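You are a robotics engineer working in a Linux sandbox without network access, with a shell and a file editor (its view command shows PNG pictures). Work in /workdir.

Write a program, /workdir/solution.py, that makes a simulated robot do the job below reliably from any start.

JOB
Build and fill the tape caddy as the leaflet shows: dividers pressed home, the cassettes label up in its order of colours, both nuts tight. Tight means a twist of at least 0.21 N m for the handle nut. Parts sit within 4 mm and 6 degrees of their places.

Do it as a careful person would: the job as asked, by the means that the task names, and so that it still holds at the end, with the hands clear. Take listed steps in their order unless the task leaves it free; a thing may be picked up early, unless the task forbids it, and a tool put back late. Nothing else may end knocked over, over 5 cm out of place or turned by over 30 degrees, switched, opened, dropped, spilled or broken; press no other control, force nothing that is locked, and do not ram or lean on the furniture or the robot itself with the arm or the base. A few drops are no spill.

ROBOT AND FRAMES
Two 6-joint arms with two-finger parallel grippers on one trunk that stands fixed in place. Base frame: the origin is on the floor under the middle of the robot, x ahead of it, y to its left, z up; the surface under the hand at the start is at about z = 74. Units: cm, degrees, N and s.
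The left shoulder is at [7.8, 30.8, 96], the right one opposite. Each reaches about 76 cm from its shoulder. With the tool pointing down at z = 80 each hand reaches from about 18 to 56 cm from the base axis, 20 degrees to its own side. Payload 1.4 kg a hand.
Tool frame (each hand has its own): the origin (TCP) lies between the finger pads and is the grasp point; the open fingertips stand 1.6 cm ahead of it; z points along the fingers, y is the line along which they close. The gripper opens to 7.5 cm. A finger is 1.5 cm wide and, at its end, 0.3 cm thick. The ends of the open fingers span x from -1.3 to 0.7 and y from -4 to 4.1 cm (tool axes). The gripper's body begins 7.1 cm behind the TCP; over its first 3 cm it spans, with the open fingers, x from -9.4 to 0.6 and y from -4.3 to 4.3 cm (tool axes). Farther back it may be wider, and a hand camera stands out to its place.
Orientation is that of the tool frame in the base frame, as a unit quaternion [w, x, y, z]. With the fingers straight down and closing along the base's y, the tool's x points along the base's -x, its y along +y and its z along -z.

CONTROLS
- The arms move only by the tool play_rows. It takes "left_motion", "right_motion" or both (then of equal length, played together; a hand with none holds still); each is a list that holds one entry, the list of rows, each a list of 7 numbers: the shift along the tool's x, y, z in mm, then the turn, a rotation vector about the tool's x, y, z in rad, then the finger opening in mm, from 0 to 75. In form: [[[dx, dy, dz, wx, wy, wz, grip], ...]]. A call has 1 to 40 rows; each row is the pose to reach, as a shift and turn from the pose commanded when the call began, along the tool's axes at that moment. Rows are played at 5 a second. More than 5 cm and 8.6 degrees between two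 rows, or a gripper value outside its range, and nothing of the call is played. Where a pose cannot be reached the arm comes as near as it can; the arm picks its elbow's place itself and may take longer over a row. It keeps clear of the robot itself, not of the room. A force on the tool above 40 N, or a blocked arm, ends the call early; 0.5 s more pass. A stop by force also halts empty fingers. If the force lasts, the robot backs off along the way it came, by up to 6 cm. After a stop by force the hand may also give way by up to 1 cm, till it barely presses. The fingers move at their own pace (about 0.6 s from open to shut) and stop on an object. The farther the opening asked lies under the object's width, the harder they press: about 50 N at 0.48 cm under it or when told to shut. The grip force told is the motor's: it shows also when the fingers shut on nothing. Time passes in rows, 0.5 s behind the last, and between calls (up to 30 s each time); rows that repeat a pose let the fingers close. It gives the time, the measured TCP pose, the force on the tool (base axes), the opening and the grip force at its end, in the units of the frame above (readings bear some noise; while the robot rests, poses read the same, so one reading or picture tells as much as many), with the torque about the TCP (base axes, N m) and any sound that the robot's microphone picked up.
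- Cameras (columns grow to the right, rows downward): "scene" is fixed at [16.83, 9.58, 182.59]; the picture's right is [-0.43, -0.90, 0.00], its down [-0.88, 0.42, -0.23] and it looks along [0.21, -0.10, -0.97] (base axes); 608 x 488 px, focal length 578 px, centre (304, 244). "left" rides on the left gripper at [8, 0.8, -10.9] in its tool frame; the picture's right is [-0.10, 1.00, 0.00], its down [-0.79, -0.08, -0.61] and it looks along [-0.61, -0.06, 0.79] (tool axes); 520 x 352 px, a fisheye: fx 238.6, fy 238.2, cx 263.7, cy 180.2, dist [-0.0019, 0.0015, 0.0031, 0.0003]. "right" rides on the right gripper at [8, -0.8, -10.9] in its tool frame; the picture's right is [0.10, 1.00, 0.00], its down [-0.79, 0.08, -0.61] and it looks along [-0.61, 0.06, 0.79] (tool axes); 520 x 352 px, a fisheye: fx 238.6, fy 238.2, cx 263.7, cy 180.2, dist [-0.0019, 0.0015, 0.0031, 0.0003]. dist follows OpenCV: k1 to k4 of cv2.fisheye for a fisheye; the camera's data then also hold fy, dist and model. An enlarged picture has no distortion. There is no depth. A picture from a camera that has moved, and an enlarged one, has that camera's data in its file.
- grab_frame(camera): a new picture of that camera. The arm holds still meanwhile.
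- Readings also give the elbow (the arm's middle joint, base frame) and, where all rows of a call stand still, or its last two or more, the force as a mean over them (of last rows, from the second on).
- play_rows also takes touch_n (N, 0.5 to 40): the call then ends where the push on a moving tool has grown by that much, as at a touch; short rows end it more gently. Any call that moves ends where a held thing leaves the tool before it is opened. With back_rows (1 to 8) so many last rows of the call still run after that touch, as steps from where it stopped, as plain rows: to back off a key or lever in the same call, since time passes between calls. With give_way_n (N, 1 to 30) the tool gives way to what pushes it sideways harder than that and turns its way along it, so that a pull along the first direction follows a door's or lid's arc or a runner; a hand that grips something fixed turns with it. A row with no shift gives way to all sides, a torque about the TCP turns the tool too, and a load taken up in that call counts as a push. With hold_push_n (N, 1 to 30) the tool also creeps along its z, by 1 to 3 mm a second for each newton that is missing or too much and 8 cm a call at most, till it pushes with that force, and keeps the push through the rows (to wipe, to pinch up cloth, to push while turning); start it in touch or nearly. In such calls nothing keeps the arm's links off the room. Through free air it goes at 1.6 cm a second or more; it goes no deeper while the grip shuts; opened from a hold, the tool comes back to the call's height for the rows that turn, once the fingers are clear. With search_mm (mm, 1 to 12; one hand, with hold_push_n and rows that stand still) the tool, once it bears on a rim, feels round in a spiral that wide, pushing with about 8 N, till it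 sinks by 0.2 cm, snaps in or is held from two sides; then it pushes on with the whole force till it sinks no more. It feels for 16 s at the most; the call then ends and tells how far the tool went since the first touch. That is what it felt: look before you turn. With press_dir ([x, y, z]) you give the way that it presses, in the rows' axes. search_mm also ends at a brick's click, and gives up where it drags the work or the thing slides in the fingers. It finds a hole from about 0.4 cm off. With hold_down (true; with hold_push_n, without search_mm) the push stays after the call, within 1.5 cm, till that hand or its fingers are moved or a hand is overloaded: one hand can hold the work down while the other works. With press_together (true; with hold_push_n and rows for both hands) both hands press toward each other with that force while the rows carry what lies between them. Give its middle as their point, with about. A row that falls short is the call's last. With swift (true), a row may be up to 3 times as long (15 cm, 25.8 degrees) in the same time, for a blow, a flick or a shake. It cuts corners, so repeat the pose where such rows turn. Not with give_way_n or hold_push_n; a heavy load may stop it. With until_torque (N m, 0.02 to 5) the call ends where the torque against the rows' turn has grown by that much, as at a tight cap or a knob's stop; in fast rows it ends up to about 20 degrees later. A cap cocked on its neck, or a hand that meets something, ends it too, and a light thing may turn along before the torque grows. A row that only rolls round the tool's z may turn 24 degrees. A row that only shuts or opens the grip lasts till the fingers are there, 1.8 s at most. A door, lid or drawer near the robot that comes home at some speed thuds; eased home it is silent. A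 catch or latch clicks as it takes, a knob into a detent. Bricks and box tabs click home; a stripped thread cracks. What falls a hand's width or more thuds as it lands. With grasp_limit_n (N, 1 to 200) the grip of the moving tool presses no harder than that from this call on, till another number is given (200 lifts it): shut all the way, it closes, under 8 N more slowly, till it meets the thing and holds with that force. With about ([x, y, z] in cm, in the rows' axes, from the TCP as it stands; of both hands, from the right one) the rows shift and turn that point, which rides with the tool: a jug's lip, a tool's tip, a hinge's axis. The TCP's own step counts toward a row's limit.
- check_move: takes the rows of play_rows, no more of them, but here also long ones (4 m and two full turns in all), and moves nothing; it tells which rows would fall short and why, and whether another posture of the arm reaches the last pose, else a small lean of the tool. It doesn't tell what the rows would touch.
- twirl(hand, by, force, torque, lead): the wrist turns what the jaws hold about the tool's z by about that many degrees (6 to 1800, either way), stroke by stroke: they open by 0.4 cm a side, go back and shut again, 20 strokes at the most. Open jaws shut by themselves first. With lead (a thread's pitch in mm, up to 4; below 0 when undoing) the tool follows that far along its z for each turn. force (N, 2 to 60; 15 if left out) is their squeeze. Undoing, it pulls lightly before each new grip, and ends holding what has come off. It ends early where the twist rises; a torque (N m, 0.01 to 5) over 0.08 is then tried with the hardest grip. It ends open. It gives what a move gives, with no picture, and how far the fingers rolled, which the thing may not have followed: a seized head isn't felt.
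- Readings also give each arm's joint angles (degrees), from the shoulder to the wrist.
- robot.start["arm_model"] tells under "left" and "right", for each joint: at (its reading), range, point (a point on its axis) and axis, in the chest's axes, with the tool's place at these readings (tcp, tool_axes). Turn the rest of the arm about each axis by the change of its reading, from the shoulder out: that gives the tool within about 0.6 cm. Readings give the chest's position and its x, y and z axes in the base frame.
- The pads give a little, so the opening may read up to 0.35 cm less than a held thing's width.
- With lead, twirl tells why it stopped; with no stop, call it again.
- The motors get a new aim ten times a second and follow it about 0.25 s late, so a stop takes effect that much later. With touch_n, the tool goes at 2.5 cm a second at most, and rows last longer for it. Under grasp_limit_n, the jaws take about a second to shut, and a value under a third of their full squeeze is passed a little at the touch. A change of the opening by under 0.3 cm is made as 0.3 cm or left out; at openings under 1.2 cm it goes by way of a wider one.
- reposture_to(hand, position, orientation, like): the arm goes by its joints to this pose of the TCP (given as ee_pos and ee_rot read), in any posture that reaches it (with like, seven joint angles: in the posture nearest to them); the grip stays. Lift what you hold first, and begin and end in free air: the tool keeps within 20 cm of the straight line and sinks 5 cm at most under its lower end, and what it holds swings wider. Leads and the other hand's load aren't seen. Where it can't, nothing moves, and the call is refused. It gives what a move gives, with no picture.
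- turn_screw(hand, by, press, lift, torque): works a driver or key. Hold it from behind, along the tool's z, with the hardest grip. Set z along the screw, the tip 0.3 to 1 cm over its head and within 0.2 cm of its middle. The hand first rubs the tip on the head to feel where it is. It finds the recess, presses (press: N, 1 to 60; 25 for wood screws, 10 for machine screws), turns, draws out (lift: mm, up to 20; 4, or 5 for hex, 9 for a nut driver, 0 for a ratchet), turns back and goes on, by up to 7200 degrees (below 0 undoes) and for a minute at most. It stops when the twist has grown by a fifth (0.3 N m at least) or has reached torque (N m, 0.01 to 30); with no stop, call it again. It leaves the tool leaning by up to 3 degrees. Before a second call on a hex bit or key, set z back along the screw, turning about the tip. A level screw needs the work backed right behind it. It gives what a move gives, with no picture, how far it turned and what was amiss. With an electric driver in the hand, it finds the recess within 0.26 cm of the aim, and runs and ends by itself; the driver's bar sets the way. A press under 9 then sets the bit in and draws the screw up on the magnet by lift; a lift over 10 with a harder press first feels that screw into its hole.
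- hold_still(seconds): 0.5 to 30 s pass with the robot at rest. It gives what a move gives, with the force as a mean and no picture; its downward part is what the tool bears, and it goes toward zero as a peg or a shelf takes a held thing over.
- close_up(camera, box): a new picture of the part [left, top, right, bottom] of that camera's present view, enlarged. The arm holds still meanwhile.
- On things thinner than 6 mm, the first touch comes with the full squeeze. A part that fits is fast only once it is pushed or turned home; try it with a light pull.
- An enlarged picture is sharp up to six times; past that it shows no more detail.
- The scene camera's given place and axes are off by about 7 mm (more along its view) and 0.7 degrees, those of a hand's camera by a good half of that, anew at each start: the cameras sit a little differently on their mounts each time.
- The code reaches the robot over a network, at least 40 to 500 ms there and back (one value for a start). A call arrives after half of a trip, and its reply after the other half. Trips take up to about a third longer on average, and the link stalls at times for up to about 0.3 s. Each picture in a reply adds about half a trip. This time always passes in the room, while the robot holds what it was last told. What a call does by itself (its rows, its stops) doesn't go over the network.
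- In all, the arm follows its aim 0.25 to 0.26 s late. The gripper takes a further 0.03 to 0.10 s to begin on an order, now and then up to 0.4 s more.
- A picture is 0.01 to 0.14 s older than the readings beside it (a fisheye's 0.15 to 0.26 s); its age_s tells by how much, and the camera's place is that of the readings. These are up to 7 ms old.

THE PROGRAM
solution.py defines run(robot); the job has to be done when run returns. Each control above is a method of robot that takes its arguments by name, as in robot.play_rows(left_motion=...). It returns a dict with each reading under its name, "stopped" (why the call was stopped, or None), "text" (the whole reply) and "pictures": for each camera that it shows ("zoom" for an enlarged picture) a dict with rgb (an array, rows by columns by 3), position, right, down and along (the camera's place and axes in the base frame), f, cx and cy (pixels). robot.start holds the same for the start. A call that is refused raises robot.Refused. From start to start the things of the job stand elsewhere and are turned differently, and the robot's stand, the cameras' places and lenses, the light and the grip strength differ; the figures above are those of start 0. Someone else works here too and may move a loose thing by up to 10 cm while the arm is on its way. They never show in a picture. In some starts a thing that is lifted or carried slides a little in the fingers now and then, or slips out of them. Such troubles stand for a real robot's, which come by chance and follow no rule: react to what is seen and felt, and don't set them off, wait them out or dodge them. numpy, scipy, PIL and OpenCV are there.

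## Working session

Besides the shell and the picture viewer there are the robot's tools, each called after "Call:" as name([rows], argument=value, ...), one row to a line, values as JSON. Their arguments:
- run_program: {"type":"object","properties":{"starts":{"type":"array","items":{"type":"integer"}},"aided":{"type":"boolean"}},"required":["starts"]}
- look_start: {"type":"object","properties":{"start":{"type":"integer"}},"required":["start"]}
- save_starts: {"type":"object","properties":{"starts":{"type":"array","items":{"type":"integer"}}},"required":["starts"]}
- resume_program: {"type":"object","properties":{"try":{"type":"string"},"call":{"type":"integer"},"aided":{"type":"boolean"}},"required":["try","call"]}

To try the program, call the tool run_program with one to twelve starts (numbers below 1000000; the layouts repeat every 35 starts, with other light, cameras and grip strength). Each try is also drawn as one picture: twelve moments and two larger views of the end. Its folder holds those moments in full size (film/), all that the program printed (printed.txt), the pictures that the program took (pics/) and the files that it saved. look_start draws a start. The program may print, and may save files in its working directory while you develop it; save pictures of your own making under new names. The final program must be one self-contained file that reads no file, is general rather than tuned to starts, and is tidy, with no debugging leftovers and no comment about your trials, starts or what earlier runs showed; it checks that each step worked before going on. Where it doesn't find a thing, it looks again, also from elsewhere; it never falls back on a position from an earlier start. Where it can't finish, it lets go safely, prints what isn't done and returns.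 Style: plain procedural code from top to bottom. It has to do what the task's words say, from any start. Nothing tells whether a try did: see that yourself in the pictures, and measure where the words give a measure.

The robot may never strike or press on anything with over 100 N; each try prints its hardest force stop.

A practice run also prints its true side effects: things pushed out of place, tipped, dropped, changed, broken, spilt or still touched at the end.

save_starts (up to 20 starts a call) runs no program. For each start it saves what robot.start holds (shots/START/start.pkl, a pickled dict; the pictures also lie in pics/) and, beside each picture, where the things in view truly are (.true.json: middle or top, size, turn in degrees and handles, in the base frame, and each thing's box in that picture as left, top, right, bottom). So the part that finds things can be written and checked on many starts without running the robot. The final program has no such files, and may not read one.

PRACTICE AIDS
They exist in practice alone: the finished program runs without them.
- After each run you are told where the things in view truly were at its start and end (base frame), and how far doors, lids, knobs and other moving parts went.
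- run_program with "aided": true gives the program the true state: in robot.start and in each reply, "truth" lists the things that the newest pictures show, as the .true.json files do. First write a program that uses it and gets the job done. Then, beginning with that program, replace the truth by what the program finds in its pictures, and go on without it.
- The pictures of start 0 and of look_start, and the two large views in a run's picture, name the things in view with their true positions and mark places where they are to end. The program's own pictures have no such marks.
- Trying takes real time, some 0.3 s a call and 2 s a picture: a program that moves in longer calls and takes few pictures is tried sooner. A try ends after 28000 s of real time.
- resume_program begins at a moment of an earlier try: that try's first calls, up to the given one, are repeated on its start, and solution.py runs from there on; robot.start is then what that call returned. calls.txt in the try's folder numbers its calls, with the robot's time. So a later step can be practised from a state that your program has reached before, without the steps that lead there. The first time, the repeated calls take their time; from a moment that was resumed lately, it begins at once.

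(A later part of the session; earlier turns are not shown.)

```bash
cd /workdir; cat src/look.py src/survey.py
```

```text
# ---------------------------------------------------------------- looking

def log(*words):
    pass


def keep(*words):
    pass


def dump(*words):
    pass


def checkpoint(*words):
    pass


def adopt(pic, camera):
    """Tie a new picture to the filter; a hand camera's place tells that arm's joint readings."""
    if camera in HANDS:
        note_joints(camera, inverse(camera, camera_pose(pic) @ inv(ARM[camera]["mount"]))[0])
    return dict(pic, camera=camera)


def surroundings(pic, without=()):
    """All known solids near a picture's field of view, in the camera's frame."""
    view = inv(where(pic["camera"] + " camera"))
    pic["up"] = view[:3, 2]
    solids = [pair for hand in HANDS for pair in arm_solids(hand, hand != pic["camera"])]
    for name, thing in THING.items():
        if name not in without:
            solids += spread_out(thing["shape"], where(name))
    h, w = pic["rgb"].shape[:2]
    corners = rays(pic, np.array([[0, 0], [w, 0], [0, h], [w, h]], float))
    axis = unit(corners.mean(0))
    opening = np.arccos((corners @ axis).min())
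    near = []
    for T, s in solids:
        T = view @ T
        dist = np.linalg.norm(T[:3, 3])
        if dist < s["reach"] or np.arccos(T[:3, 3] @ axis / dist) < opening + np.arcsin(s["reach"] / dist) + 0.1:
            near.append((T, s))
    return near


def picture_noise(name, T):
    """What one picture cannot tell about a thing's pose: mostly its distance, and more so for a small thing."""
    size = 2 * THING[name]["shape"][0]["reach"]
    sight = inv(T)[:3, 3]
    cov = variances(0.008, 0.03 + 1.2 / size)
    cov[:3, :3] += np.outer(sight, sight) * (0.015 / size) ** 2
    return cov


def riders(name):
    return [n for n in THING if PARENT[n] == name]


def fit_thing(pic, name, extra=None):
    """Match a thing in a picture near where the filter expects it, without yet believing the result.
    With extra uncertainty, what rides on the thing is matched along with it."""
    T0, H, cov = relative(pic["camera"] + " camera", name)
    cov, family = cov + picture_noise(name, T0), [] if extra is None else riders(name)
    before, others = cov if extra is None else cov + extra, surroundings(pic, [name] + family)
    shape = THING[name]["shape"] + [dict(s, T=T) for n in family for T, s in spread_out(THING[n]["shape"], VALUE[n])]
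    T, after, share, count = match(pic, T0, before, lambda T, step: edge_samples(pic, T, shape, others, step))
    change = offset(T0, T)
    return dict(H=H, before=before, after=after, change=change, share=share, count=count, extra=extra,
                surprise=change @ np.linalg.solve(cov, change))


def believe(fit):
    update_filter(fit["H"], fit["before"], fit["change"], fit["after"])


def corners_of(name):
    thing = THING[name]
    signs = np.array(np.meshgrid([-1, 1], [-1, 1], [-1, 1])).reshape(3, -1).T
    return apply(where(name), np.vstack([apply(T, signs * half) for T, half in thing["blocks"]]))


def snapshot(camera, points=None, border=8):
    """A new picture: the camera's whole view, or an enlarged one of the part that holds the points."""
    robot = LINK["robot"]
    if points is not None:
        lens = ARM[camera]["lens"] if camera in HANDS else ROOM["lens"]
        h, w = lens["rgb"].shape[:2]
        P = apply(inv(where(camera + " camera")), points)
        uv = project(lens, P[P[:, 2] > 1])
        if len(uv):
            low, high = np.clip(uv.min(0) - border, 0, [w, h]), np.clip(uv.max(0) + border, 0, [w, h])
            middle, half = (low + high) / 2, np.maximum((high - low) / 2, w / 13)
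            frame_box = np.clip(np.r_[middle - half, middle + half], 0, [w, h, w, h]).astype(int)
            if (high - low).min() > 4 and half.max() < (150 if camera in HANDS else 280):
                return adopt(robot.close_up(camera=camera, box=frame_box.tolist())["pictures"]["zoom"], camera)
    return adopt(robot.grab_frame(camera=camera)["pictures"][camera], camera)


FINGER_OUTER = [(0.6, y, z) for y, z in ((4.18, 0.6), (4.29, 0), (4.43, -0.8), (4.69, -1.6), (5.11, -2.6), (5.94, -4.6))]
FINGER_INNER = [(x, 3.75, z) for x, z in ((-4.33, -3.8), (-3.72, -3), (-3.07, -2), (-2.44, -1), (-1.85, 0))]
FINGER_TIP = [(0.6, 3.86, 1.54), (0.6, 3.88, 1.54)]


def calibrate_mount(hand, pics):
    """Find where the camera sits from the open fingers' outline in the mean of several pictures."""
    pic = {key: pics[0][key] for key in ("f", "fy", "cx", "cy", "dist")}
    pic["rgb"] = np.mean([p["rgb"] for p in pics], 0)
    X, tangent, edge = [], [], []
    for s in (-1, 1):
        for chain in (FINGER_OUTER, FINGER_INNER, FINGER_TIP):
            for a, b in zip(np.array(chain) * [1, s, 1], np.array(chain[1:]) * [1, s, 1]):
                X += [a + (b - a) * k for k in (0.17, 0.5, 0.83)]
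                tangent += [s * unit(b - a)] * 3
                edge += [len(edge)] * 3

    def sample(T, step):
        P = apply(T, X)
        along = unit(project(pic, apply(T, np.array(X) + 0.01 * np.array(tangent))) - project(pic, P))
        return dict(X=np.array(X), across=along[:, ::-1] * [1, -1], change=np.full((len(X), 3), 3 ** -0.5),
                    known=np.ones(len(X), bool), edge=np.array(edge), dist=np.linalg.norm(P, axis=1))

    T0, H, cov = relative(hand + " camera", hand)
    cov = cov + variances(0.04, 0.6)
    T, after, share, _ = match(pic, T0, cov, sample)
    log("mount", hand, share, T[:3, 3], T0[:3, 3])
    if share > 0.6:
        update_filter(H, cov, offset(T0, T), after)
    return share > 0.6


def share_seen(hand, C, points, hidden=()):
    """The share of the points that the hand's camera would see from the pose C."""
    mount, held = VALUE[hand + " camera"], ARM[hand]["held"]
    own = spread_out(hand_shape(round(ARM[hand]["grip"] / 10 if held is None else ARM[hand]["gap"], 1)), inv(mount))
    own += spread_out(THING[held]["shape"][:1], inv(mount) @ VALUE[held]) if held else []
    solids = arm_solids(other(hand)) + [pair for name, thing in THING.items() if name not in (*hidden, held)
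                                        for pair in spread_out(thing["shape"][:1], where(name))]
    P = apply(inv(C), points)
    seen = in_view(ARM[hand]["lens"], project(ARM[hand]["lens"], P), 12) & (cast(0 * UP, unit(P), own)[1] < 0)
    return np.mean(seen & (cast(C[:3, 3], unit(points - C[:3, 3]), solids)[0] > np.linalg.norm(P, axis=1) - 0.4))


def find_view(hand, points, distances, liking=None, hidden=(), slopes=(28, 85)):
    """A posture from which the hand's camera sees the points well, or None. liking(sight) adds a cost."""
    rng, n = RANDOM, 5000
    target = (points.min(0) + points.max(0)) / 2
    az, slope = rng.uniform(0, 2 * np.pi, n), rng.uniform(*slopes, n) * DEG
    sight = -np.column_stack([np.cos(slope) * np.cos(az), np.cos(slope) * np.sin(az), np.sin(slope)])
    right = unit(np.cross(sight, rng.standard_normal((n, 3))))
    aim = Rotation.from_rotvec(np.column_stack([rng.uniform(-24, -8, n), rng.uniform(-10, 10, n), np.zeros(n)]) * DEG)
    C = pose(np.stack([right, np.cross(sight, right), sight], -1) @ aim.as_matrix(),
             target - sight * rng.uniform(*distances, (n, 1)))
    q, room = solve(hand, C @ inv(VALUE[hand + " camera"]))
    cost = travel(ARM[hand]["joints"], q) / 60 + (liking(sight) if liking else 0) + 0.1 * np.maximum(12 - room, 0)
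    order = np.flatnonzero(room > 4)
    order = order[np.argsort(cost[order])][:400]
    order = order[posture_gap(hand, q[order], obstacles()) > 2.5] if len(order) else order
    best = (np.inf, None)
    for k in order[:50]:
        if cost[k] > best[0]:
            break
        seen = share_seen(hand, C[k], points, hidden)
        if cost[k] + 6 * (1 - seen) < best[0] and seen > 0.3:
            best = (cost[k] + 6 * (1 - seen), q[k])
    return best[1]


def take_view(hand, points, distances, **options):
    """Bring a hand's camera to where it sees the points; the other arm makes way if need be. Tells whether it did."""
    for retry in (False, True):
        if not retry or park(other(hand)):
            q = find_view(hand, points, distances, **options)
            if q is not None and reach(hand, q):
                return True
    return False


# Where on an end face its mark lies, and two places beside the mark.
MARKED = dict(divider=(DOWEL, 1.0, 2.55), upright=(DOWEL, 1.0, 2.55), cassette=(2.7, 3.9, 4.7))


def read_ends(pic, name):
    """Find which face of a divider or an upright has the dowel holes, and make that its bottom, or which face of
    a cassette has the label, and make that its top. A clearer view overrules an earlier one."""
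    kind = THING[name]["kind"]
    if kind not in MARKED or PARENT[name] == "base":
        return
    T, solids, labelled = relative(pic["camera"] + " camera", name)[0], surroundings(pic, [name]), kind == "cassette"
    for side in (-1, 1):
        P = apply(T, [[(dx, s * y + dy, side * SIZE[kind][2] / 2) for dx in (-0.1, 0, 0.1) for dy in (-0.1, 0, 0.1)]
                      for y in MARKED[kind] for s in (-1, 1)])
        dist, uv = np.linalg.norm(P, axis=-1), project(pic, P)
        facing = -side * unit(P[0, 4]) @ T[:3, 2]
        seen = in_view(pic, uv[:, 4], 4) & (cast(0 * UP, unit(P[:, 4]), solids)[0] > dist[:, 4] - 0.3)
        if facing < 0.5 or facing * pic["f"] / dist.mean() < 10:
            continue
        rgb = pick_pixels(smooth(pic, 0.8), uv).mean(1)
        light = 1 / (rgb.min(1) + 10) if labelled else rgb.sum(1)
        ratios = [2 * light[k] / (light[k + 2] + light[k + 4]) for k in (0, 1) if seen[k::2].all()]
        marked = bool(ratios) and max(ratios) < 0.75
        plain = bool(ratios) and min(ratios) > 0.92 and (not labelled or likeness(pick_pixels(tones(pic), uv[seen]), name).mean() > 0.3)
        clarity = facing * len(ratios) * (1.5 if marked else plain)
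        log("holes", name, side, facing, np.array(ratios), marked, plain, THING[name].get("oriented"))
        if clarity > THING[name].get("oriented", 0.7):
            if marked == ((side > 0) != labelled):
                log("FLIP", name)
                turn_block(name, FLIP)
            THING[name]["oriented"] = min(clarity, 1.4)
            return


def read_nut(pic, name):
    """Turn a nut's pose over if the picture shows its collar on the other side."""
    plain = fit_thing(pic, name)
    if PARENT[name] != "base" and plain["share"] < 0.75 and plain["count"] > 35:
        shares = []
        for _ in range(2):
            shares.append(fit_thing(pic, name, slack(name, 0.4, 4))["share"])
            turn_block(name, FLIP)
        log("nut sides", name, np.array(shares))
        if shares[1] > max(shares[0] + 0.15, 0.65):
            log("FLIP", name)
            turn_block(name, FLIP)


def slack(name, cm, degrees):
    """The covariance, in its own axes, with which a thing may have slid in the fingers or on the table."""
    if PARENT[name] not in HANDS:
        return level_cov(where(name), cm, degrees)
    A = adjoint(inv(VALUE[name]))
    return A @ variances([cm, 0.02 * cm, cm], [0.1 * degrees, degrees, 0.1 * degrees]) @ A.T


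def vanished(pic, name):
    """Whether the bare table shows where a thing should be."""
    P = apply(relative(pic["camera"] + " camera", name)[0], skin(THING[name]["kind"])[0])
    P = P + 0.25 * (P.mean(0) - P)
    uv, depth = project(pic, P), cast(0 * UP, unit(P), surroundings(pic, [name]))[0]
    seen = (P[:, 2] > 2) & in_view(pic, uv, 4) & (depth > np.linalg.norm(P, axis=1))
    return seen.mean() > 0.4 and np.mean(likeness(pick_pixels(tones(pic), uv[seen]), "table") > 0.5) > 0.4


def track(pic, name):
    """Update a thing from a picture, searching wider if it isn't quite where it was expected.
    Gives True if it was found, False if it is not there and None if the picture can't tell."""
    fit, good = fit_thing(pic, name), 0.68 if name in FIXTURES else 0.78
    if fit["count"] < 12:
        return False if vanished(pic, name) else None
    for cm, degrees in ((0.4, 4), (1.3, 12)):
        strained = fit["surprise"] > 30 and fit["extra"] is None
        if (fit["share"] < good or strained) and PARENT[name] != "base":
            wider = fit_thing(pic, name, slack(name, cm, degrees))
            gain = (wider["share"] - 0.3) * wider["count"] - (fit["share"] - 0.3) * fit["count"]
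            if wider["share"] > 0.6 and wider["count"] > 15 and gain > (-1 if strained else 5 + 0.1 * fit["count"]):
                fit = wider
    log("track", pic["camera"], name, "share", fit["share"], fit["count"], "surprise", fit["surprise"],
        fit["change"] * [1, 1, 1, 57, 57, 57], "" if fit["extra"] is None else "WIDE")
    if name in FIXTURES and (fit["share"] < 0.55 and fit["count"] > 30 or fit["extra"] is not None and fit["surprise"] > 150):
        return False
    if fit["share"] < 0.5:
        return False if fit["count"] > 25 and fit["share"] < 0.4 or vanished(pic, name) else None
    if fit["extra"] is not None:
        loosen(name, fit["extra"])
    believe(fit)
    return True


def look(camera, names, points=None, border=10, neighbours=False, ends=False):
    """Take a picture of the things and update them, and if asked all others in it. Gives track's verdicts."""
    pic = snapshot(camera, np.vstack([corners_of(name) for name in names]) if points is None else points, border)
    dump(pic, names)
    for name in names:
        if ends and THING[name]["kind"] == "nut":
            read_nut(pic, name)
    verdicts = {name: track(pic, name) for name in names}
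    view = inv(where(camera + " camera"))
    for name in [n for n in THING if neighbours and n not in names and n != "leaflet"]:
        P = apply(view, where(name)[:3, 3])
        if P[2] > 3 and np.linalg.norm(P) < 42 and in_view(pic, project(pic, P), 5):
            verdicts[name] = track(pic, name)
    for name in verdicts:
        if ends and verdicts[name]:
            read_ends(pic, name)
    keep(pic, list(verdicts))
    return verdicts


# ---------------------------------------------------------------- the survey

DIVIDERS = ["divider %d" % k for k in range(1, 7)]
UPRIGHTS, NUTS = ["upright 1", "upright 2"], ["nut 1", "nut 2"]
LOOSE = ["leaflet", "base", "rack", "handle", "bottle"] + UPRIGHTS + DIVIDERS + NUTS


def find_missing(camera, names):
    """Look for those of the things whose place is unknown. Tells whether all are known now."""
    if any(name not in THING for name in names):
        pic, failed = snapshot(camera), set()
        map_table(pic)
        for name in names:
            if name not in THING and name.split()[0] not in failed and not find_in(pic, name):
                failed.add(name.split()[0])
        keep(pic, list(THING))
    return all(name in THING for name in names)


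def step_aside(hand):
    """Swing an arm to where it hides least of the table from the scene camera."""
    x, y = np.meshgrid(np.arange(27, 70, 3.0), np.arange(-50, 52, 3.0))
    P = np.column_stack([x.ravel(), y.ravel(), np.full(x.size, TABLE + 1)])
    eye, now = where("scene camera")[:3, 3], ARM[hand]["joints"]
    q = np.radians(RANDOM.uniform([-125, -35, 85, 60, 90, 0], [-20, 15, 130, 80, 90, 0], (60, 6)))
    q = q[(posture_gap(hand, q, obstacles()) > 2.5) & (tool_at(hand, q)[:, 2, 2] < -0.8)]
    cost = travel(now, q) / 3000
    for k, posture in enumerate(q):
        ARM[hand]["joints"] = posture
        cost[k] += np.mean(cast(eye, unit(P - eye), arm_solids(hand))[1] >= 0)
    ARM[hand]["joints"] = now
    return any(go(hand, posture) for posture in q[np.argsort(cost)[:3]])


def nearer_hand(point):
    return HANDS[int(point[1] < 0)]


def unlike(sights):
    """A cost for lines of sight that are near earlier ones."""
    return lambda sight: sum(3 * np.exp(-np.sum((sight - earlier) ** 2, 1) / 0.3) for earlier in sights)


def sight_line(hand, point):
    return unit(point - where(hand + " camera")[:3, 3])


def view_from_above(hand, point, sights):
    patch = point + np.array([(x, y, 0) for x in (-7, 0, 7) for y in (-7, 0, 7)])
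    there = take_view(hand, patch, (26, 36), liking=unlike(sights), hidden=list(THING), slopes=(40, 88))
    sights.append(sight_line(hand, point))
    return there


def confirm(name, camera):
    """Look at a part that was just found from another side too, and drop the find if it doesn't hold."""
    sights = [sight_line(camera, where(name)[:3, 3])]
    for hand in sorted(HANDS, key=lambda hand: hand != nearer_hand(where(name)[:3, 3])):
        if not ARM[hand]["held"] and take_view(hand, corners_of(name), (20, 32), liking=unlike(sights), hidden=[name]):
            verdict = look(hand, [name], border=40, ends=True)[name]
            log("confirm", name, verdict)
            if verdict is False:
                del THING[name]
            if verdict is not None:
                break
    return name in THING


def search(names):
    """Look for things with every camera, from more and more places; for a lost part, first where it was last
    seen. Tells whether all were found."""
    before, near, sights = ROOM["unsure"], LAST_SEEN.get(names[0]), []
    ROOM["unsure"] = max(before, 11.0)
    spots = [np.array([x, y, TABLE]) for x in (58, 34) for y in (0, 25, -25, 45, -45)]
    if near is None:
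        spots = [None] + spots[:3] + [None] + spots[3:] + [None] + spots[::-1]
    else:
        spots = [near, near, None, near, near, None] + sorted(spots, key=lambda p: np.linalg.norm(p - near)) + [near] * 3
    for k, spot in enumerate(spots):
        if all(name in THING for name in names):
            break
        if spot is None:
            camera = "scene"
            for hand in HANDS * (k > 2):
                step_aside(hand)
        else:
            camera = nearer_hand(spot) if k % 2 == 0 or abs(spot[1]) > 15 else other(nearer_hand(spot))
            camera = other(camera) if ARM[camera]["held"] else camera
            if not view_from_above(camera, spot, sights if spot is near else []):
                continue
        if find_missing(camera, names) and near is not None:
            confirm(names[0], camera)
    ROOM["unsure"] = before
    return all(name in THING for name in names)


def relocate(name):
    """Find the base, the rack or the leaflet, with all that rides on it, wherever it was pushed to."""
    old, extra, sights, ROOM["unsure"] = VALUE[name], slack(name, 2.0, 8), [], 17.0
    steps = [(shift([x, y, 0]), angle * DEG) for x in range(-8, 9, 4) for y in range(-8, 9, 4) for angle in (-20, 0, 20)]
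    for k, camera in enumerate(("scene", "scene") + HANDS * 2):
        for hand in HANDS * (k == 1):
            step_aside(hand)
        if camera in HANDS and not view_from_above(camera, old[:3, 3] * [1, 1, 0] + TABLE * UP, sights):
            continue
        pic, fits = snapshot(camera, corners_of(name), 200 if camera in HANDS else 65), []
        for step, angle in steps:
            VALUE[name] = step @ about(old[:3, 3], angle) @ old
            fits.append((fit_thing(pic, name, extra), VALUE[name]))
        marks = [fit["share"] * min(fit["count"] / 60, 1) for fit, _ in fits]
        log("RELOCATE", name, camera, np.sort(marks)[::-1][:12])
        if max(marks) > 0.62:
            fit, VALUE[name] = fits[np.argmax(marks)]
            loosen(name, extra)
            believe(fit)
            keep(pic, [name])
            break
        VALUE[name] = old
    ROOM["unsure"] = 0.0


def calibrate(hand):
    """Learn an arm's true geometry by looking at the base from several sides."""
    pics, sights, good = [], [], 0
    for _ in range(9):
        if good == 5 or not take_view(hand, corners_of("base"), (32, 42) if good < 2 else (24, 36),
                                      liking=unlike(sights), hidden=["base"]):
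            continue
        sights.append(sight_line(hand, where("base")[:3, 3]))
        pics.append(snapshot(hand))
        fit = fit_thing(pics[-1], "base")
        if fit["share"] < 0.6:
            fit = max(fit, *[fit_thing(pics[-1], "base", variances(cm, 2 * cm)) for cm in (1.0, 2.5)], key=lambda f: f["share"])
        log("calibrate", hand, fit["share"], fit["count"], fit["surprise"], fit["change"] * [1, 1, 1, 57, 57, 57])
        if fit["share"] > 0.5:
            believe(fit)
            good += 1
            if good == 3:
                find_missing(hand, LOOSE)
        keep(pics[-1], ["base"])
    return bool(pics) and calibrate_mount(hand, pics) and good >= 3


def read_colours(pic, spots, hidden):
    """The colours at seven groups of points, each colour once, or None if the picture leaves doubt."""
    P = apply(inv(where(pic["camera"] + " camera")), spots)
    uv, dist = project(pic, P), np.linalg.norm(P, axis=-1)
    depth = cast(0 * UP, unit(P).reshape(-1, 3), surroundings(pic, [hidden]))[0].reshape(dist.shape)
    seen, tone = in_view(pic, uv, 3) & (depth > dist - 0.5), pick_pixels(tones(pic), uv)
    if seen.sum(1).min() < 3:
        return None
    distance = np.array([[np.median(np.linalg.norm((t[s] - TONE[c][0]) / TONE[c][1] * [1, 1, 0.5], axis=1))
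                          for c in COLOURS] for t, s in zip(tone, seen)])
    order = linear_sum_assignment(distance)[1]
    log("colours", hidden, [COLOURS[k] for k in order], distance[range(7), order], np.sort(distance)[:, 1])
    return [COLOURS[k] for k in order] if (distance.argmin(1) == order).all() and distance[range(7), order].max() < 2.5 else None


def colours_on(name, spots):
    """Read a row of colours on a thing, with the scene camera or else from nearer."""
    for camera in ("scene", "left", "right", "left", "right", "left"):
        flat = apply(where(name), spots.reshape(-1, 3))
        if camera in HANDS and not take_view(camera, flat[::5], (22, 42), hidden=[name],
                                             slopes=(20, 60) if name == "leaflet" else (55, 88)):
            continue
        pic = snapshot(camera, flat, 25)
        found = track(pic, name) and read_colours(pic, apply(where(name), spots), name)
        keep(pic, [name])
        if found:
            return found
    return None


def survey():
    """Find all things, calibrate both arms and read the colours. Gives the leaflet's order, or None."""
    ROOM.update(lens=LINK["robot"].start["pictures"]["scene"], unsure=11.0)
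    map_table(adopt(ROOM["lens"], "scene"))
    for hand in HANDS:
        step_aside(hand)
    find_missing("scene", LOOSE)
    if not search(["leaflet", "base"]):
        return None
    for hand in HANDS:
        if not calibrate(hand) and not calibrate(hand):
            return None
    search(LOOSE)
    patch = np.array([(x, side * y, 0) for x in (-0.3, 0, 0.3) for y in (3.8, 4.3, 4.8) for side in (-1, 1)])
    drawn = np.array([[MIDDLE + PITCH * (k - 3), 0, 0] + patch for k in range(7)])
    order = colours_on("leaflet", PANEL + 0.518 * drawn[..., [2, 0, 1]] * [1, -1, 1])
    racked = "rack" in THING and colours_on("rack", np.array([slot + 3.45 * UP + patch for slot in RACK_SLOTS]))
    for colour, slot in zip(racked or (), RACK_SLOTS):
        add_thing(colour, shift(slot), variances([0.1, 0.15, 0.03], [0.1, 1.0, 0.7]), "rack")
        THING[colour]["oriented"], THING["rack"]["shape"] = 0.7, THING["rack"]["shape"][:1]
    ROOM["unsure"] = 0.0
    return order if racked else None
```

```bash
cd /workdir; cat src/find.py src/track.py src/cam.py src/shapes.py
```

```text
# ---------------------------------------------------------------- finding things

# Colours against the table's own: log(red / green), log(blue / green) and log(green), each with its spread.
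TONE = dict(table=((0, 0, -0.15), (0.09, 0.075, 0.75)), pale=((0.45, -0.28, 0.18), (0.09, 0.13, 0.36)),
            brown=((0.53, -0.16, -0.5), (0.14, 0.13, 0.42)), shade=((0.47, -0.28, -0.75), (0.2, 0.2, 0.85)),
            brass=((0.55, -1.05, -0.1), (0.25, 0.55, 0.8)), white=((0.28, 0.0, 0.3), (0.09, 0.1, 0.55)),
            cap=((-0.1, 0.5, -0.5), (0.25, 0.22, 0.8)), green=((-0.27, -0.5, 0.0), (0.22, 0.22, 0.7)),
            red=((1.25, -0.1, -0.7), (0.4, 0.2, 0.8)), blue=((-0.1, 0.5, -0.25), (0.22, 0.2, 0.7)),
            yellow=((0.37, -1.0, 0.35), (0.12, 0.5, 0.6)), purple=((0.58, 0.58, -0.5), (0.22, 0.25, 0.7)),
            orange=((0.77, -0.68, 0.0), (0.18, 0.3, 0.6)), black=((0.28, 0.0, -0.8), (0.13, 0.13, 0.5)))
TONE.update(dict.fromkeys(("tray", "sticker", "steel"), ((0.28, 0.0, -0.2), (0.14, 0.14, 1.3))),
            gleam=((0.35, -0.12, 0.6), (0.12, 0.25, 0.35)))
# The colours of a thing's top and those of its sides.
LOOKS = dict(base=("brown", "shade"), divider=("pale", "shade"), handle=("pale", "shade"), upright=("brown", "shade"),
             nut=("brass gleam", "brass"), bottle=("cap", "white"), leaflet=("white", "white"))
LEVEL, ASKEW = 0.03, 6.0


def pixel_grid(pic, step):
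    h, w = pic["rgb"].shape[:2]
    return np.stack(np.meshgrid(np.arange(0.0, w, step), np.arange(0.0, h, step)), -1)


def on_plane(pic, uv, z):
    """Where the rays of pixels meet the level plane at height z; far away for those that never do."""
    C = where(pic["camera"] + " camera")
    d = rays(pic, uv) @ C[:3, :3].T
    return C[:3, 3] + d * ((z - C[2, 3]) / np.minimum(d[..., 2], -1e-3))[..., None]


def tones(pic):
    """The picture's colours against the table's, which takes out the camera's brightness and colour cast."""
    if "tones" not in pic:
        rgb, P = smooth(pic, 0.8)[::4, ::4], on_plane(pic, pixel_grid(pic, 4), TABLE)
        r, g, b = np.moveaxis(rgb, -1, 0)
        table = (np.abs(P[..., 0] - 52) < 30) & (np.abs(P[..., 1]) < 55) & (g > 1.15 * r) & (b > r) & (g > 50)
        if table.mean() > 0.12 or pic["camera"] + " tint" not in ROOM:
            ROOM[pic["camera"] + " tint"] = np.median(rgb[table], 0) if table.any() else np.array(PAINT["table"])
        L = np.log((smooth(pic, 0.8) + 6) / (ROOM[pic["camera"] + " tint"] + 6)).astype(np.float32)
        pic["tones"] = np.stack([L[..., 0] - L[..., 1], L[..., 2] - L[..., 1], L[..., 1]], -1)
    return pic["tones"]


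def likeness(tone, paint):
    """From 1 for the paint's own colour down to 0."""
    centre, spread = np.array(TONE[paint], np.float32)
    return 1 / (1 + np.sum(((tone - centre) / spread) ** 2, -1) ** 3 / 3)


def map_table(pic):
    """Widen the known outline of the table by what this picture shows of it."""
    bare = (likeness(tones(pic), "table") > 0.6) & (tones(pic)[..., 2] > -0.5)
    bare = cv2.morphologyEx(bare.astype(np.uint8), cv2.MORPH_OPEN, np.ones((7, 7)))[::3, ::3] > 0
    P = on_plane(pic, pixel_grid(pic, 3)[bare], TABLE)[:, :2]
    P = np.vstack([P[(np.abs(P[:, 0] - 62) < 48) & (np.abs(P[:, 1]) < 80)], ROOM.get("outline", np.zeros((0, 2)))])
    if len(P) > 20:
        outer = ConvexHull(P)
        ROOM["outline"], ROOM["sides"] = P[outer.vertices], outer.equations


def table_margin(P):
    """How far inside the table's outline points lie, and in front of or beside the leaflet."""
    margin = -(P[..., :2] @ ROOM["sides"][:, :2].T + ROOM["sides"][:, 2]).max(-1)
    if "leaflet" in THING:
        T = where("leaflet")
        back, aside = np.moveaxis((P[..., :2] - T[:2, 3]) @ unit(T[:2, :2].T).T, -1, 0)
        margin = np.minimum(margin, np.maximum(-7.5 - back, np.abs(aside) - 22))
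    return margin


def evidence(pic, kind, colour):
    """Three maps. For a thing's top and for its sides: up to 1 where a pixel has their colour and nothing known
    explains it, down to -1 where it shows something else that is known. The third has the distance to that."""
    tone, grid, solids = tones(pic), pixel_grid(pic, 4), surroundings(pic)
    depth, index = (v.reshape(grid.shape[:2]) for v in cast(0 * UP, rays(pic, grid).reshape(-1, 3), solids)[:2])
    paints = np.array([s["paint"] if s["paint"] in TONE else "" for _, s in solids] + ["table"])[index]
    off = ~in_view(pic, grid, -2) | (kind != "leaflet") & (index < 0) & (table_margin(on_plane(pic, grid, TABLE + 1)) < -3)

    def enlarge(cells, grow):
        cells = cv2.dilate(cells.astype(np.float32), np.ones((grow, grow)))
        return cv2.resize(cells, tone.shape[1::-1], interpolation=cv2.INTER_NEAREST)

    def like(names):
        return np.max([likeness(tone, paint) for paint in names.split()], 0)

    known = like("table")
    for paint in set(paints.flat) - {"", "table"}:
        known = np.maximum(known, like(paint + " shade" * (paint in ("pale", "brown"))) * enlarge(paints == paint, 4))
    if kind in LOOKS:
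        top, side = map(like, LOOKS[kind])
    else:
        top = like(" ".join(COLOURS[:6]) if kind == "rack" else colour)
        top = side = np.maximum(top, 0.45 * (1 - known) * (1 - like("pale brown")))
    blank = enlarge(off | (paints == ""), 2) > 0
    maps = [np.where(blank, 0, own - known - 0.2 * (1 - own) * (1 - known)) for own in (top, np.maximum(side, 0.8 * top))]
    return np.pad(np.stack(maps + [enlarge(np.minimum(depth, 999), 2)], -1), ((1, 1), (1, 1), (0, 0))).astype(np.float32)


@lru_cache(None)
def skin(kind):
    """Points on a thing's surface, each with its normal times the area it stands for."""
    solids = dict(bottle=part_shape("bottle")[::2], rack=part_shape("rack")[:1] + [
        box(RACK_SLOTS[3], [21.5, 10.9, 6.9], "mixed")]).get(kind, part_shape(kind, "mixed")[:1])
    points, normals = [], []
    for s in solids:
        half = s["half"]
        cell = np.sqrt(half @ np.roll(half, 1) * 8 / 150)
        for i in range(3):
            counts = np.where(np.arange(3) == i, 1, np.clip(np.round(2 * half / cell), 2, 26)).astype(int)
            P = np.stack(np.meshgrid(*[(np.arange(n) + 0.5) / n * 2 - 1 for n in counts]), -1).reshape(-1, 3)
            for sign in (-1, 1):
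                P[:, i] = sign
                Q, N = P.copy(), np.tile(sign * np.eye(3)[i] * 4 * half.prod() / half[i] / len(P), (len(P), 1))
                if s["kind"] == "cone":
                    Q[:, :2] = unit(P[:, :2]) * np.abs(P[:, :2]).max(1, keepdims=True)
                    N = 0.8 * (N if i == 2 else Q * [1, 1, 0] * np.linalg.norm(N[0]))
                points.append(apply(s["T"], Q * half))
                normals.append(N)
    return np.vstack(points), np.vstack(normals)


def stances(kind):
    """The ways a thing may be found resting on the table, one for each that looks different."""
    if kind == "base":
        return [shift(TABLE * UP)]
    if kind == "leaflet":
        return [pose(rot([0, 30 * DEG, 0]), (TABLE + 13.15) * UP)]
    turns = dict(divider=[(0, 90, 0), (0, 0, 0), (90, 0, 0)], upright=[(0, 0, 0), (0, 90, 0), (90, 0, 0)],
                 cassette=[(0, 90, 0), (0, 0, 0), (90, 0, 0)], handle=[(0, 0, 0), (90, 0, 0)],
                 bottle=[(0, 0, 0), (90, 0, 0)], nut=[(0, 0, 0), (90, 0, 0)]).get(kind, [(0, 0, 0)])
    turns = [rot(np.radians(turn)) for turn in turns]
    return [pose(R, UP * (TABLE + np.abs(R[2]) @ SIZE[kind] / 2)) for R in turns]


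def explained(pic, maps, kind, T):
    """For poses of a thing: the area of the picture that it would explain there, and all that it covers."""
    points, normals = skin(kind)
    top = points[:, 2] > 2.3 if kind == "bottle" else T[:, 2, :3] @ unit(normals).T > 0.45
    T = inv(where(pic["camera"] + " camera")) @ T
    turn = np.swapaxes(T[:, :3, :3], 1, 2)
    P = points @ turn + T[:, None, :3, 3]
    dist, values = np.linalg.norm(P, axis=-1), pick_pixels(maps, project(pic, P) + 1)
    area = np.maximum(-np.sum(P * (normals @ turn), -1), 0) / dist
    return np.sum(area * (dist < values[..., 2] + 0.5) * np.where(top, values[..., 0], values[..., 1]), 1), area.sum(1)


def relief(near):
    """A function that lets poses of a part come down on the known things round a point."""
    steps = np.arange(-30, 30, 0.3)
    sky = np.stack([*np.meshgrid(near[0] + steps, near[1] + steps), np.full((200, 200), TABLE + 20)], -1).reshape(-1, 3)
    solids = [pair for name, thing in THING.items() if name != "leaflet" and PARENT[name] not in HANDS
              for pair in spread_out(thing["shape"], where(name))]
    heights = np.maximum(20 - cast(sky, np.tile(-UP, (len(sky), 1)), solids)[0], 0).reshape(200, 200)
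    heights = cv2.erode(heights.astype(np.float32), np.ones((2, 2)))

    def come_down(kind, T):
        P = place_balls(T, part_balls(kind))[..., :3]
        return up((TABLE + pick_pixels(heights, (P[..., :2] - near[:2] + 30) / 0.3) - P[..., 2]).max(1)) @ T

    return come_down


def climb(pic, maps, kind, T, come_down=None):
    """Improve a guess by trial, on its level or else lying anyhow. Gives the area explained, its share and the pose."""
    size = np.abs(skin(kind)[0]).max()
    for width in np.geomspace(1, 0.1, 16 if come_down else 7):
        d = width * RANDOM.standard_normal((70, 6)) * np.repeat([0.25 * size ** 0.8, 0.5 / size ** 0.4], 3)
        d *= [1, 1, 0, bool(come_down), bool(come_down), 1]
        d[0] = 0
        tries = pose(Rotation.from_rotvec(d[:, 3:]).as_matrix() @ T[:3, :3], T[:3, 3] + d[:, :3])
        tries = come_down(kind, tries) if come_down else tries
        gain, area = explained(pic, maps, kind, tries)
        T = tries[np.argmax(gain)]
    return gain.max(), gain.max() / area[np.argmax(gain)], T


def guesses(pic, kind, colour=None, near=None, reach=np.inf, count=4, fallen=False):
    """The poses at which a thing of this kind best explains what is unexplained in a picture, best first, each with
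    the degrees by which it may lean. A fallen thing may also lie anyhow on others or stand in a slot."""
    maps, found = evidence(pic, kind, colour), []
    seeds = np.argwhere(cv2.blur(maps[1:-1, 1:-1, 0], (3, 3)) > 0.55)[:, ::-1].astype(float)
    size = np.abs(skin(kind)[0]).max()
    for stance in stances(kind) + [None] * fallen:
        top = TABLE + 5 if stance is None else stance[2, 3] if kind == "leaflet" else apply(stance, skin(kind)[0])[:, 2].max()
        P = on_plane(pic, seeds, top + RANDOM.uniform(-4, 5, len(seeds)) * (stance is None))
        P = P[(table_margin(P) > -2) & (np.linalg.norm(P[:, :2] - (0 if near is None else near[:2]), axis=1) < reach)]
        if len(P) < 4:
            continue
        P = P[np.unique(np.round(P[:, :2] / min(size / 4, 2.0)), axis=0, return_index=True)[1]]
        P = P[RANDOM.integers(len(P), size=6000 if stance is None else min(60 * len(P), 2400))] * [1, 1, 0]
        T, come_down = shift(P) @ spin(RANDOM.uniform(-1, 1, len(P)) * (0.8 if kind == "leaflet" else np.pi)), None
        if stance is None:
            leans = Rotation.from_rotvec(RANDOM.normal(0, 0.3, (len(P), 3)) * RANDOM.random((len(P), 1))).as_matrix()
            come_down = relief(near)
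            T = come_down(kind, T @ pose(leans, 0 * UP) @ pose(np.array(stances(kind))[RANDOM.integers(
                len(stances(kind)), size=len(P)), :3, :3], 0 * UP))
        else:
            T = T @ stance
        score = explained(pic, maps, kind, T)[0]
        for k in range(count + 4 * (stance is None)):
            if score.max() > 0:
                best = T[np.argmax(score)]
                score[np.linalg.norm(T[:, :2, 3] - best[:2, 3], axis=1) < (0.15 if stance is None and k < 4 else 0.8) * size] = 0
                gain, share, best = climb(pic, maps, kind, best, come_down)
                found.append((0.88 * gain, share, best, ASKEW) if stance is None else (gain, share, best, LEVEL))
    if fallen and kind == "cassette":
        slots = [where("rack") @ shift(slot) for slot in RACK_SLOTS]
        slots += [where("base") @ shift([MIDDLE + PITCH * (k - 3), 0, SEAT[kind]]) for k in range(7)]
        for T, gain, area in zip(slots, *explained(pic, maps, kind, np.array(slots))):
            found.append((1.5 * gain, 4 * gain / area, T, ASKEW / 3))
    found = sorted((guess for guess in found if guess[1] > (0.15 if fallen else 0.3) and table_margin(guess[2][:3, 3]) > -0.5),
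                   key=lambda guess: -guess[0])
    log("guesses", kind, [(round(float(g), 1), round(float(q), 2), T[:3, 3].round(1).tolist(), lean) for g, q, T, lean in found[:4]])
    return [guess[2:] for guess in found]


def suppose(pic, name, T, lean):
    """Enter a thing at a pose that was guessed from a picture."""
    add_thing(name, T, level_cov(T, 8.0, 25, 1.0 if name == "leaflet" else lean))
    camera, size = pic["camera"] + " camera", THING[name]["shape"][0]["reach"]
    sight = unit(relative(name, camera)[0][:3, 3])
    noise = variances(0.15 + 0.05 * size, 2 + 12 / size + lean)
    noise[:3, :3] += 9.0 * np.outer(sight, sight)
    tie(name, camera, noise)


def find_in(pic, name):
    """Look for a thing in a picture and check each guess in an enlarged one. Tells whether it was found."""
    kind, fallen, tried = kind_of(name), name in LAST_SEEN, []
    found = guesses(pic, kind, name, LAST_SEEN[name], 24, fallen=True) if fallen else []
    for T, lean in found + guesses(pic, kind, name):
        if len(tried) == 4 or any(np.linalg.norm(T[:2, 3] - p) < 2.5 for p in tried):
            continue
        tried.append(T[:2, 3])
        suppose(pic, name, T, lean)
        corners, size = corners_of(name), THING.pop(name)["shape"][0]["reach"]
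        close = snapshot(pic["camera"], corners, 25 if fallen else 10)
        options = guesses(close, kind, name, T[:3, 3], size + 2, 1, fallen)[:5 if fallen else 2]
        options += [(G @ (FLIP if kind == "nut" else spin(np.pi)), lean) for G, lean in options
                    if kind == "base" or kind == "nut" and fallen]
        marks = []
        for G, lean in options:
            suppose(close, name, G, lean)
            fit = fit_thing(close, name)
            marks.append(fit["share"] * min(fit["count"] / 25, 1) - 0.01 * lean - 0.02 * len(marks) * (kind != "base"))
        log("marks", name, np.array(marks))
        if marks and max(marks) > dict(base=0.45, rack=0.45, leaflet=0.45, bottle=0.58).get(kind, 0.62 if fallen else 0.7):
            suppose(close, name, *options[np.argmax(marks)])
            believe(fit_thing(close, name))
            read_ends(close, name)
            return True
        THING.pop(name, None)
    return False


# ---------------------------------------------------------------- matching a model's edges to a picture

def expected_colour(solids, index, normal, directions, up):
    """Log colours of what rays meet; rays that meet no solid and point down meet the table."""
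    paints = np.array([PAINT.get(s["paint"], (np.nan,) * 3) for _, s in solids] + [PAINT["table"]], float)[index]
    paints[(index < 0) & (directions @ up > -0.2)] = np.nan
    shade = np.where(index < 0, 1.0, np.clip(normal @ up, -0.3, 1))[:, None]
    return np.log(paints * (np.array([0.52, 0.58, 0.6]) * (1 - shade) + shade) + 8)


def edge_samples(pic, T, shape, others, step=14.0):
    """The visible edge points of a body at T in the camera's frame, with the colour step to expect at each."""
    own = spread_out(shape, T)
    P, tangent, edge = [np.zeros((0, 3))], [np.zeros((0, 3))], [np.zeros(0, int)]
    for Ts, s in own:
        if s["edges"]:
            for p, t in outline(s, inv(Ts)[:3, 3], step * np.linalg.norm(Ts[:3, 3]) / pic["f"]):
                P.append(apply(Ts, p))
                tangent.append(t @ Ts[:3, :3].T)
                edge.append(np.full(len(p), len(edge)))
    P, tangent, edge = np.vstack(P), np.vstack(tangent), np.concatenate(edge)
    uv = project(pic, P)
    along = unit(project(pic, P + 0.01 * tangent) - uv)
    keep = (P[:, 2] > 2) & in_view(pic, uv, 3)
    P, uv, along, edge = P[keep], uv[keep], along[keep], edge[keep]
    across = along[:, ::-1] * [1, -1]
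    solids, n, dist = own + others, len(P), np.linalg.norm(P, axis=1)
    side = across * (1.2 + 0.04 * pic["f"] / dist)[:, None]
    directions = rays(pic, np.vstack([uv + side, uv - side, uv]))
    depth, index, normal = cast(np.zeros(3), directions, solids)
    robot = np.array([s["paint"] == "robot" for _, s in solids] + [False])[index] & (depth < np.tile(dist, 3) + 1.5)
    colour = expected_colour(solids, index, normal, directions, pic["up"])
    mine = (index >= 0) & (index < len(own))
    a, b = slice(0, n), slice(n, 2 * n)
    keep = (depth[2 * n:] > dist - 0.3 - 2 * dist / pic["f"]) & (mine[a] | mine[b]) & ~robot[a] & ~robot[b]
    change = colour[a] - colour[b]
    change += 1.5 * (change - change.mean(1, keepdims=True))
    size = np.linalg.norm(change, axis=1)
    keep &= ~((size < 0.05) & (np.sum(normal[a] * normal[b], 1) > 0.9))
    known = size > 0.25
    change = np.where(known[:, None], change / (size[:, None] + 1e-9), 0.0)
    return dict(X=apply(inv(T), P[keep]), across=across[keep], change=change[keep], known=known[keep],
                edge=edge[keep], dist=dist[keep])


def pixel_rates(pic, T, X):
    """Pixels of body points and how they move with the body's six degrees of freedom."""
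    uv = project(pic, apply(T, X))
    return uv, np.stack([(project(pic, apply(moved(T, d), X)) - uv) / 1e-4 for d in np.eye(6) * 1e-4], -1)


def step_strength(step, m):
    """How strongly relative colour steps (samples, places, rgb) look like the expected ones."""
    step = 2.5 * step - 0.5 * (step[..., :1] + step[..., 1:2] + step[..., 2:])
    signed = np.einsum("nkc,nc->nk", step, m["change"].astype(np.float32))
    return np.where(m["known"][:, None], signed, 0.7 * np.sqrt(np.einsum("nkc,nkc->nk", step, step)))


def coarse_match(pic, T, cov, sample):
    """Search the poses that cov allows for the one whose edges fit best, from blurred to sharp."""
    root, rng = np.linalg.cholesky(cov + 1e-12 * np.eye(6)), np.random.default_rng(0)
    T0, centre, width = T, np.zeros(6), 1.15 * np.eye(6)
    for _ in range(9):
        T = moved(T0, root @ centre)
        m = sample(T, 22.0)
        if len(m["X"]) < 4:
            return T
        some = rng.permutation(len(m["X"]))[:130]
        m = {k: v[some] for k, v in m.items()}
        uv, J = pixel_rates(pic, T, m["X"])
        draws = rng.standard_normal((600, 6)) @ width.T
        draws[0] = 0
        slide = (J @ root).astype(np.float32) @ draws.T.astype(np.float32)
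        scatter = np.median(np.linalg.norm(slide[:, :, :60], axis=1))
        if scatter < 2.2:
            return T
        sigma = 2.0 ** np.clip(np.round(np.log2(scatter / 4)), 0, 3)
        at, side = uv[:, None] + slide.transpose(0, 2, 1), 1.3 * sigma * m["across"][:, None]
        a, b = pick_pixels(smooth(pic, sigma), at + side), pick_pixels(smooth(pic, sigma), at - side)
        score = 60 * np.tanh(step_strength(2 * (a - b) / (a + b + 16), m) / 0.45).mean(0)
        best = draws[np.argsort(0.5 * np.sum((centre + draws) ** 2, 1) - score)[:14]]
        lead = 0.6 * best[0] + 0.4 * best[:4].mean(0)
        centre = centre + lead
        width = np.linalg.cholesky(0.55 * (best - lead).T @ (best - lead) / len(best) + 0.15 * width @ width.T)
    return moved(T0, root @ centre)


def edge_offsets(pic, T, m, reach):
    """How far across each edge sample the picture's edge lies, and how much it is to be trusted."""
    uv, J = pixel_rates(pic, T, m["X"])
    t = np.arange(-reach - 1.5, reach + 1.6, 0.5)
    along = m["across"][:, ::-1] * [-1, 1]
    at = uv[:, None] + t[:, None] * m["across"][:, None]
    profile = sum(pick_pixels(smooth(pic, 0.8), at + k * along[:, None]) for k in (-1.5, 0, 1.5)) / 3
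    strength = step_strength((profile[:, 4:] - profile[:, :-4]) / (profile.mean(1, keepdims=True) + 12), m)
    t, left, mid, right = t[3:-3], strength[:, :-2], strength[:, 1:-1], strength[:, 2:]
    peak = (mid >= left) & (mid > right) & (mid > 0.035)
    k = np.argmax(np.where(peak, np.sqrt(np.abs(mid)) * np.exp(-0.5 * (t / (0.7 * reach)) ** 2), 0), 1)
    i = np.arange(len(uv))
    bend = left[i, k] - 2 * mid[i, k] + right[i, k] - 1e-9
    found = t[k] + 0.25 * np.clip((left[i, k] - right[i, k]) / bend, -1, 1)
    trust = np.where(peak[i, k], np.clip(mid[i, k] / 0.15, 0, 1), 0.0)
    return found, trust, np.einsum("nc,ncd->nd", m["across"], J)


def match(pic, T0, cov, sample):
    """Fit a body's pose in the camera's frame. Gives the pose, its covariance, the share of edges found and
    their number. sample(T, step) gives the body's edge points."""
    T = coarse_match(pic, T0, cov, sample)
    prior = np.linalg.inv(cov + 1e-12 * np.eye(6))
    for reach in (7.0, 4.5, 3.0):
        m = sample(T, 12.0)
        if len(m["X"]) < 4:
            return T0, cov, 0.0, 0
        found, trust, J = edge_offsets(pic, T, m, reach)
        noise = np.hypot(0.35, 0.015 * pic["f"] / m["dist"])
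        weight = trust / np.maximum(np.bincount(m["edge"])[m["edge"]] / 3, 1) / noise ** 2
        d = np.zeros(6)
        for scale in (0.5, 0.35, 0.25, 0.2, 0.2):
            w = weight / (1 + ((found - J @ d) / np.maximum(scale * reach, 1.3 * noise)) ** 2) ** 2
            info = prior + J.T @ (J * w[:, None])
            d = np.linalg.solve(info, J.T @ (w * found) - prior @ offset(T0, T))
        T = moved(T, d)
    return T, np.linalg.inv(info), np.mean((np.abs(found - J @ d) < 0.6 + 1.8 * noise) & (trust > 0.3)), len(found)


# ---------------------------------------------------------------- cameras

def camera_pose(pic):
    u, _, vt = np.linalg.svd(np.column_stack([pic["right"], pic["down"], pic["along"]]))
    return pose(u @ vt, pic["position"])


def project(pic, P):
    """Pixels of points given in the camera's frame."""
    centre = np.array([pic["cx"], pic["cy"]]) - 0.5
    if "dist" not in pic:
        return centre + pic["f"] * P[..., :2] / np.maximum(P[..., 2:], 1e-3)
    r = np.hypot(P[..., 0], P[..., 1]) + 1e-9
    a = np.arctan2(r, P[..., 2])
    k = pic["dist"]
    s = a * (1 + a ** 2 * (k[0] + a ** 2 * (k[1] + a ** 2 * (k[2] + a ** 2 * k[3])))) / r
    return centre + P[..., :2] * s[..., None] * [pic["f"], pic["fy"]]


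def rays(pic, uv):
    """Unit directions, in the camera's frame, of pixels."""
    x, y = (uv[..., 0] + 0.5 - pic["cx"]) / pic["f"], (uv[..., 1] + 0.5 - pic["cy"]) / pic.get("fy", pic["f"])
    if "dist" not in pic:
        return unit(np.stack([x, y, np.ones_like(x)], -1))
    r = np.hypot(x, y) + 1e-9
    a, k = r, pic["dist"]
    for _ in range(4):
        a = r / (1 + a ** 2 * (k[0] + a ** 2 * (k[1] + a ** 2 * (k[2] + a ** 2 * k[3]))))
    return np.stack([np.sin(a) * x / r, np.sin(a) * y / r, np.cos(a)], -1)


def in_view(pic, uv, border):
    h, w = pic["rgb"].shape[:2]
    ok = (uv[..., 0] > border) & (uv[..., 0] < w - 1 - border) & (uv[..., 1] > border) & (uv[..., 1] < h - 1 - border)
    if "dist" in pic:
        ok &= np.hypot(uv[..., 0] - pic["cx"], uv[..., 1] - pic["cy"]) < 250 - border
    return ok


def smooth(pic, sigma):
    key = "blur %.1f" % sigma
    if key not in pic:
        pic[key] = cv2.GaussianBlur(pic["rgb"].astype(np.float32), (0, 0), sigma)
    return pic[key]


def pick_pixels(image, uv):
    """The image's values at pixel places of any leading shape."""
    flat = np.asarray(uv, np.float32).reshape(-1, 2)
    grid = np.pad(flat, ((0, 512 - len(flat) % 512), (0, 0))).reshape(-1, 512, 2)
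    values = cv2.remap(image, grid, None, cv2.INTER_LINEAR, borderMode=cv2.BORDER_REPLICATE)
    return values.reshape((-1,) + image.shape[2:])[:len(flat)].reshape(uv.shape[:-1] + image.shape[2:])


# ---------------------------------------------------------------- solids, and how a camera sees them

PAINT = dict(table=(110, 165, 160), pale=(232, 198, 132), brown=(150, 102, 76), brass=(228, 175, 42),
             white=(235, 232, 222), hole=(45, 35, 25), tray=(200, 198, 185), cap=(70, 110, 215),
             green=(55, 145, 65), red=(205, 45, 40), blue=(55, 100, 200), yellow=(240, 205, 45),
             purple=(110, 55, 160), orange=(240, 125, 45), black=(52, 54, 54), paper=(235, 232, 222),
             panel=(150, 102, 76))


def box(centre, size, paint, bevel=0.0, edges=True):
    half = np.array(size, float) / 2
    return dict(kind="box", T=shift(centre), half=half, paint=paint, bevel=bevel, edges=edges,
                normals=np.vstack([np.eye(3), -np.eye(3)]), offsets=np.tile(half, 2), reach=np.linalg.norm(half))


def cone(foot, radii, height, paint, turn=(0, 0, 0), edges="sides top foot"):
    """A cylinder or a cone's stump that stands on foot, along z turned by turn."""
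    a = np.arange(16) * np.pi / 8
    r0, r1 = np.broadcast_to(radii, 2)
    slope = np.arctan2(r0 - r1, height)
    normals = np.vstack([np.column_stack([np.cos(a) * np.cos(slope), np.sin(a) * np.cos(slope),
                                          np.full(16, np.sin(slope))]), UP, -UP])
    R = rot(turn)
    return dict(kind="cone", T=pose(R, foot + R[:, 2] * height / 2), radii=(r0, r1), paint=paint, edges=edges,
                half=np.array([max(r0, r1), max(r0, r1), height / 2]), normals=normals,
                offsets=np.r_[np.full(16, (r0 + r1) / 2 * np.cos(slope)), height / 2, height / 2],
                reach=np.hypot(max(r0, r1), height / 2))


def hole(centre, radius):
    """The dark mouth of a hole in a top or bottom face."""
    return cone(centre, radius, 0.004, "hole", (np.pi * (centre[2] < 0), 0, 0), "top")


def hull(points, grow):
    points = np.array(points, float)
    middle = points.mean(0)
    planes = np.unique(np.round(ConvexHull(points - middle).equations, 5), axis=0)
    return dict(kind="hull", T=shift(middle), paint="robot", edges=False, normals=planes[:, :3],
                offsets=grow - planes[:, 3], reach=np.linalg.norm(points - middle, axis=1).max() + 2 * grow)


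def spread_out(shape, T):
    return [(T @ s["T"], s) for s in shape]


def cast(origin, directions, solids):
    """For each ray: the distance to the first solid, its index (-1 for none) and the normal there."""
    n = len(directions)
    depth, index, normal = np.full(n, np.inf), np.full(n, -1), np.zeros((n, 3))
    for k, (T, s) in enumerate(solids):
        to = T[:3, 3] - origin
        across = np.sum(to * to, -1) - np.sum(to * directions, 1) ** 2
        near = np.flatnonzero(across < s["reach"] ** 2)
        if len(near) == 0:
            continue
        normals = s["normals"] @ T[:3, :3].T
        rate = directions[near] @ normals.T + 1e-12
        t = (s["offsets"] + (to[near] if to.ndim == 2 else to) @ normals.T) / rate
        entries = np.where(rate < 0, t, -np.inf)
        face = entries.argmax(1)
        enter = entries[np.arange(len(near)), face]
        hit = (enter < np.where(rate > 0, t, np.inf).min(1)) & (enter > 0) & (enter < depth[near])
        depth[near[hit]], index[near[hit]], normal[near[hit]] = enter[hit], k, normals[face[hit]]
    return depth, index, normal


def outline(s, eye, spacing):
    """The edges of a solid as seen from eye: a list of (points, tangents) in the solid's frame."""
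    found, half = [], s["half"]

    def line(a, b):
        length = np.linalg.norm(b - a)
        n = int(np.clip(length / spacing, 1, 30) + 0.99)
        found.append((a + np.outer((np.arange(n) + 0.5) / n, b - a), np.tile((b - a) / length, (n, 1))))

    if s["kind"] == "box":
        for i in range(3):
            j, k = (i + 1) % 3, (i + 2) % 3
            for sj, sk in ((1, 1), (1, -1), (-1, 1), (-1, -1)):
                seen = int(sj * eye[j] > half[j]) + int(sk * eye[k] > half[k])
                if seen == 0 or half[i] < 0.15:
                    continue
                mid, out, along = np.zeros(3), np.zeros(3), np.eye(3)[i]
                mid[j], mid[k], out[j], out[k] = sj * (half[j] - s["bevel"]), sk * (half[k] - s["bevel"]), sj, sk
                if seen == 1:
                    out[j], out[k] = mid[k] - eye[k], eye[j] - mid[j]
                    out *= np.sign(out[j] * sj + out[k] * sk)
                mid += s["bevel"] * unit(out)
                end = along * (half[i] - min(0.15, half[i] / 3))
                line(mid - end, mid + end)
        return found
    r0, r1 = s["radii"]
    facing = np.arctan2(eye[1], eye[0])
    spread = np.arccos(np.clip((r0 + (r1 - r0) * (eye[2] + half[2]) / (2 * half[2]))
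                               / (np.hypot(eye[0], eye[1]) + 1e-9), -1, 1))
    if "sides" in s["edges"] and 0.05 < spread < 3.1:
        for a in (facing - spread, facing + spread):
            c = np.array([np.cos(a), np.sin(a), 0])
            line(c * r0 - half[2] * UP, c * r1 + half[2] * UP)
    for name, r, z in (("top", r1, half[2]), ("foot", r0, -half[2])):
        span = np.pi if np.sign(z) * (eye[2] - z) > 0 else spread
        if name in s["edges"] and (span == np.pi or half[2] > 0.01):
            n = int(np.clip(2 * span * r / spacing, 8 * span / np.pi, 24) + 0.5)
            a = facing + span * ((np.arange(n) + 0.5) / max(n, 1) * 2 - 1)
            found.append((np.column_stack([r * np.cos(a), r * np.sin(a), np.full(n, z)]),
                          np.column_stack([-np.sin(a), np.cos(a), np.zeros(n)])))
    return found
```

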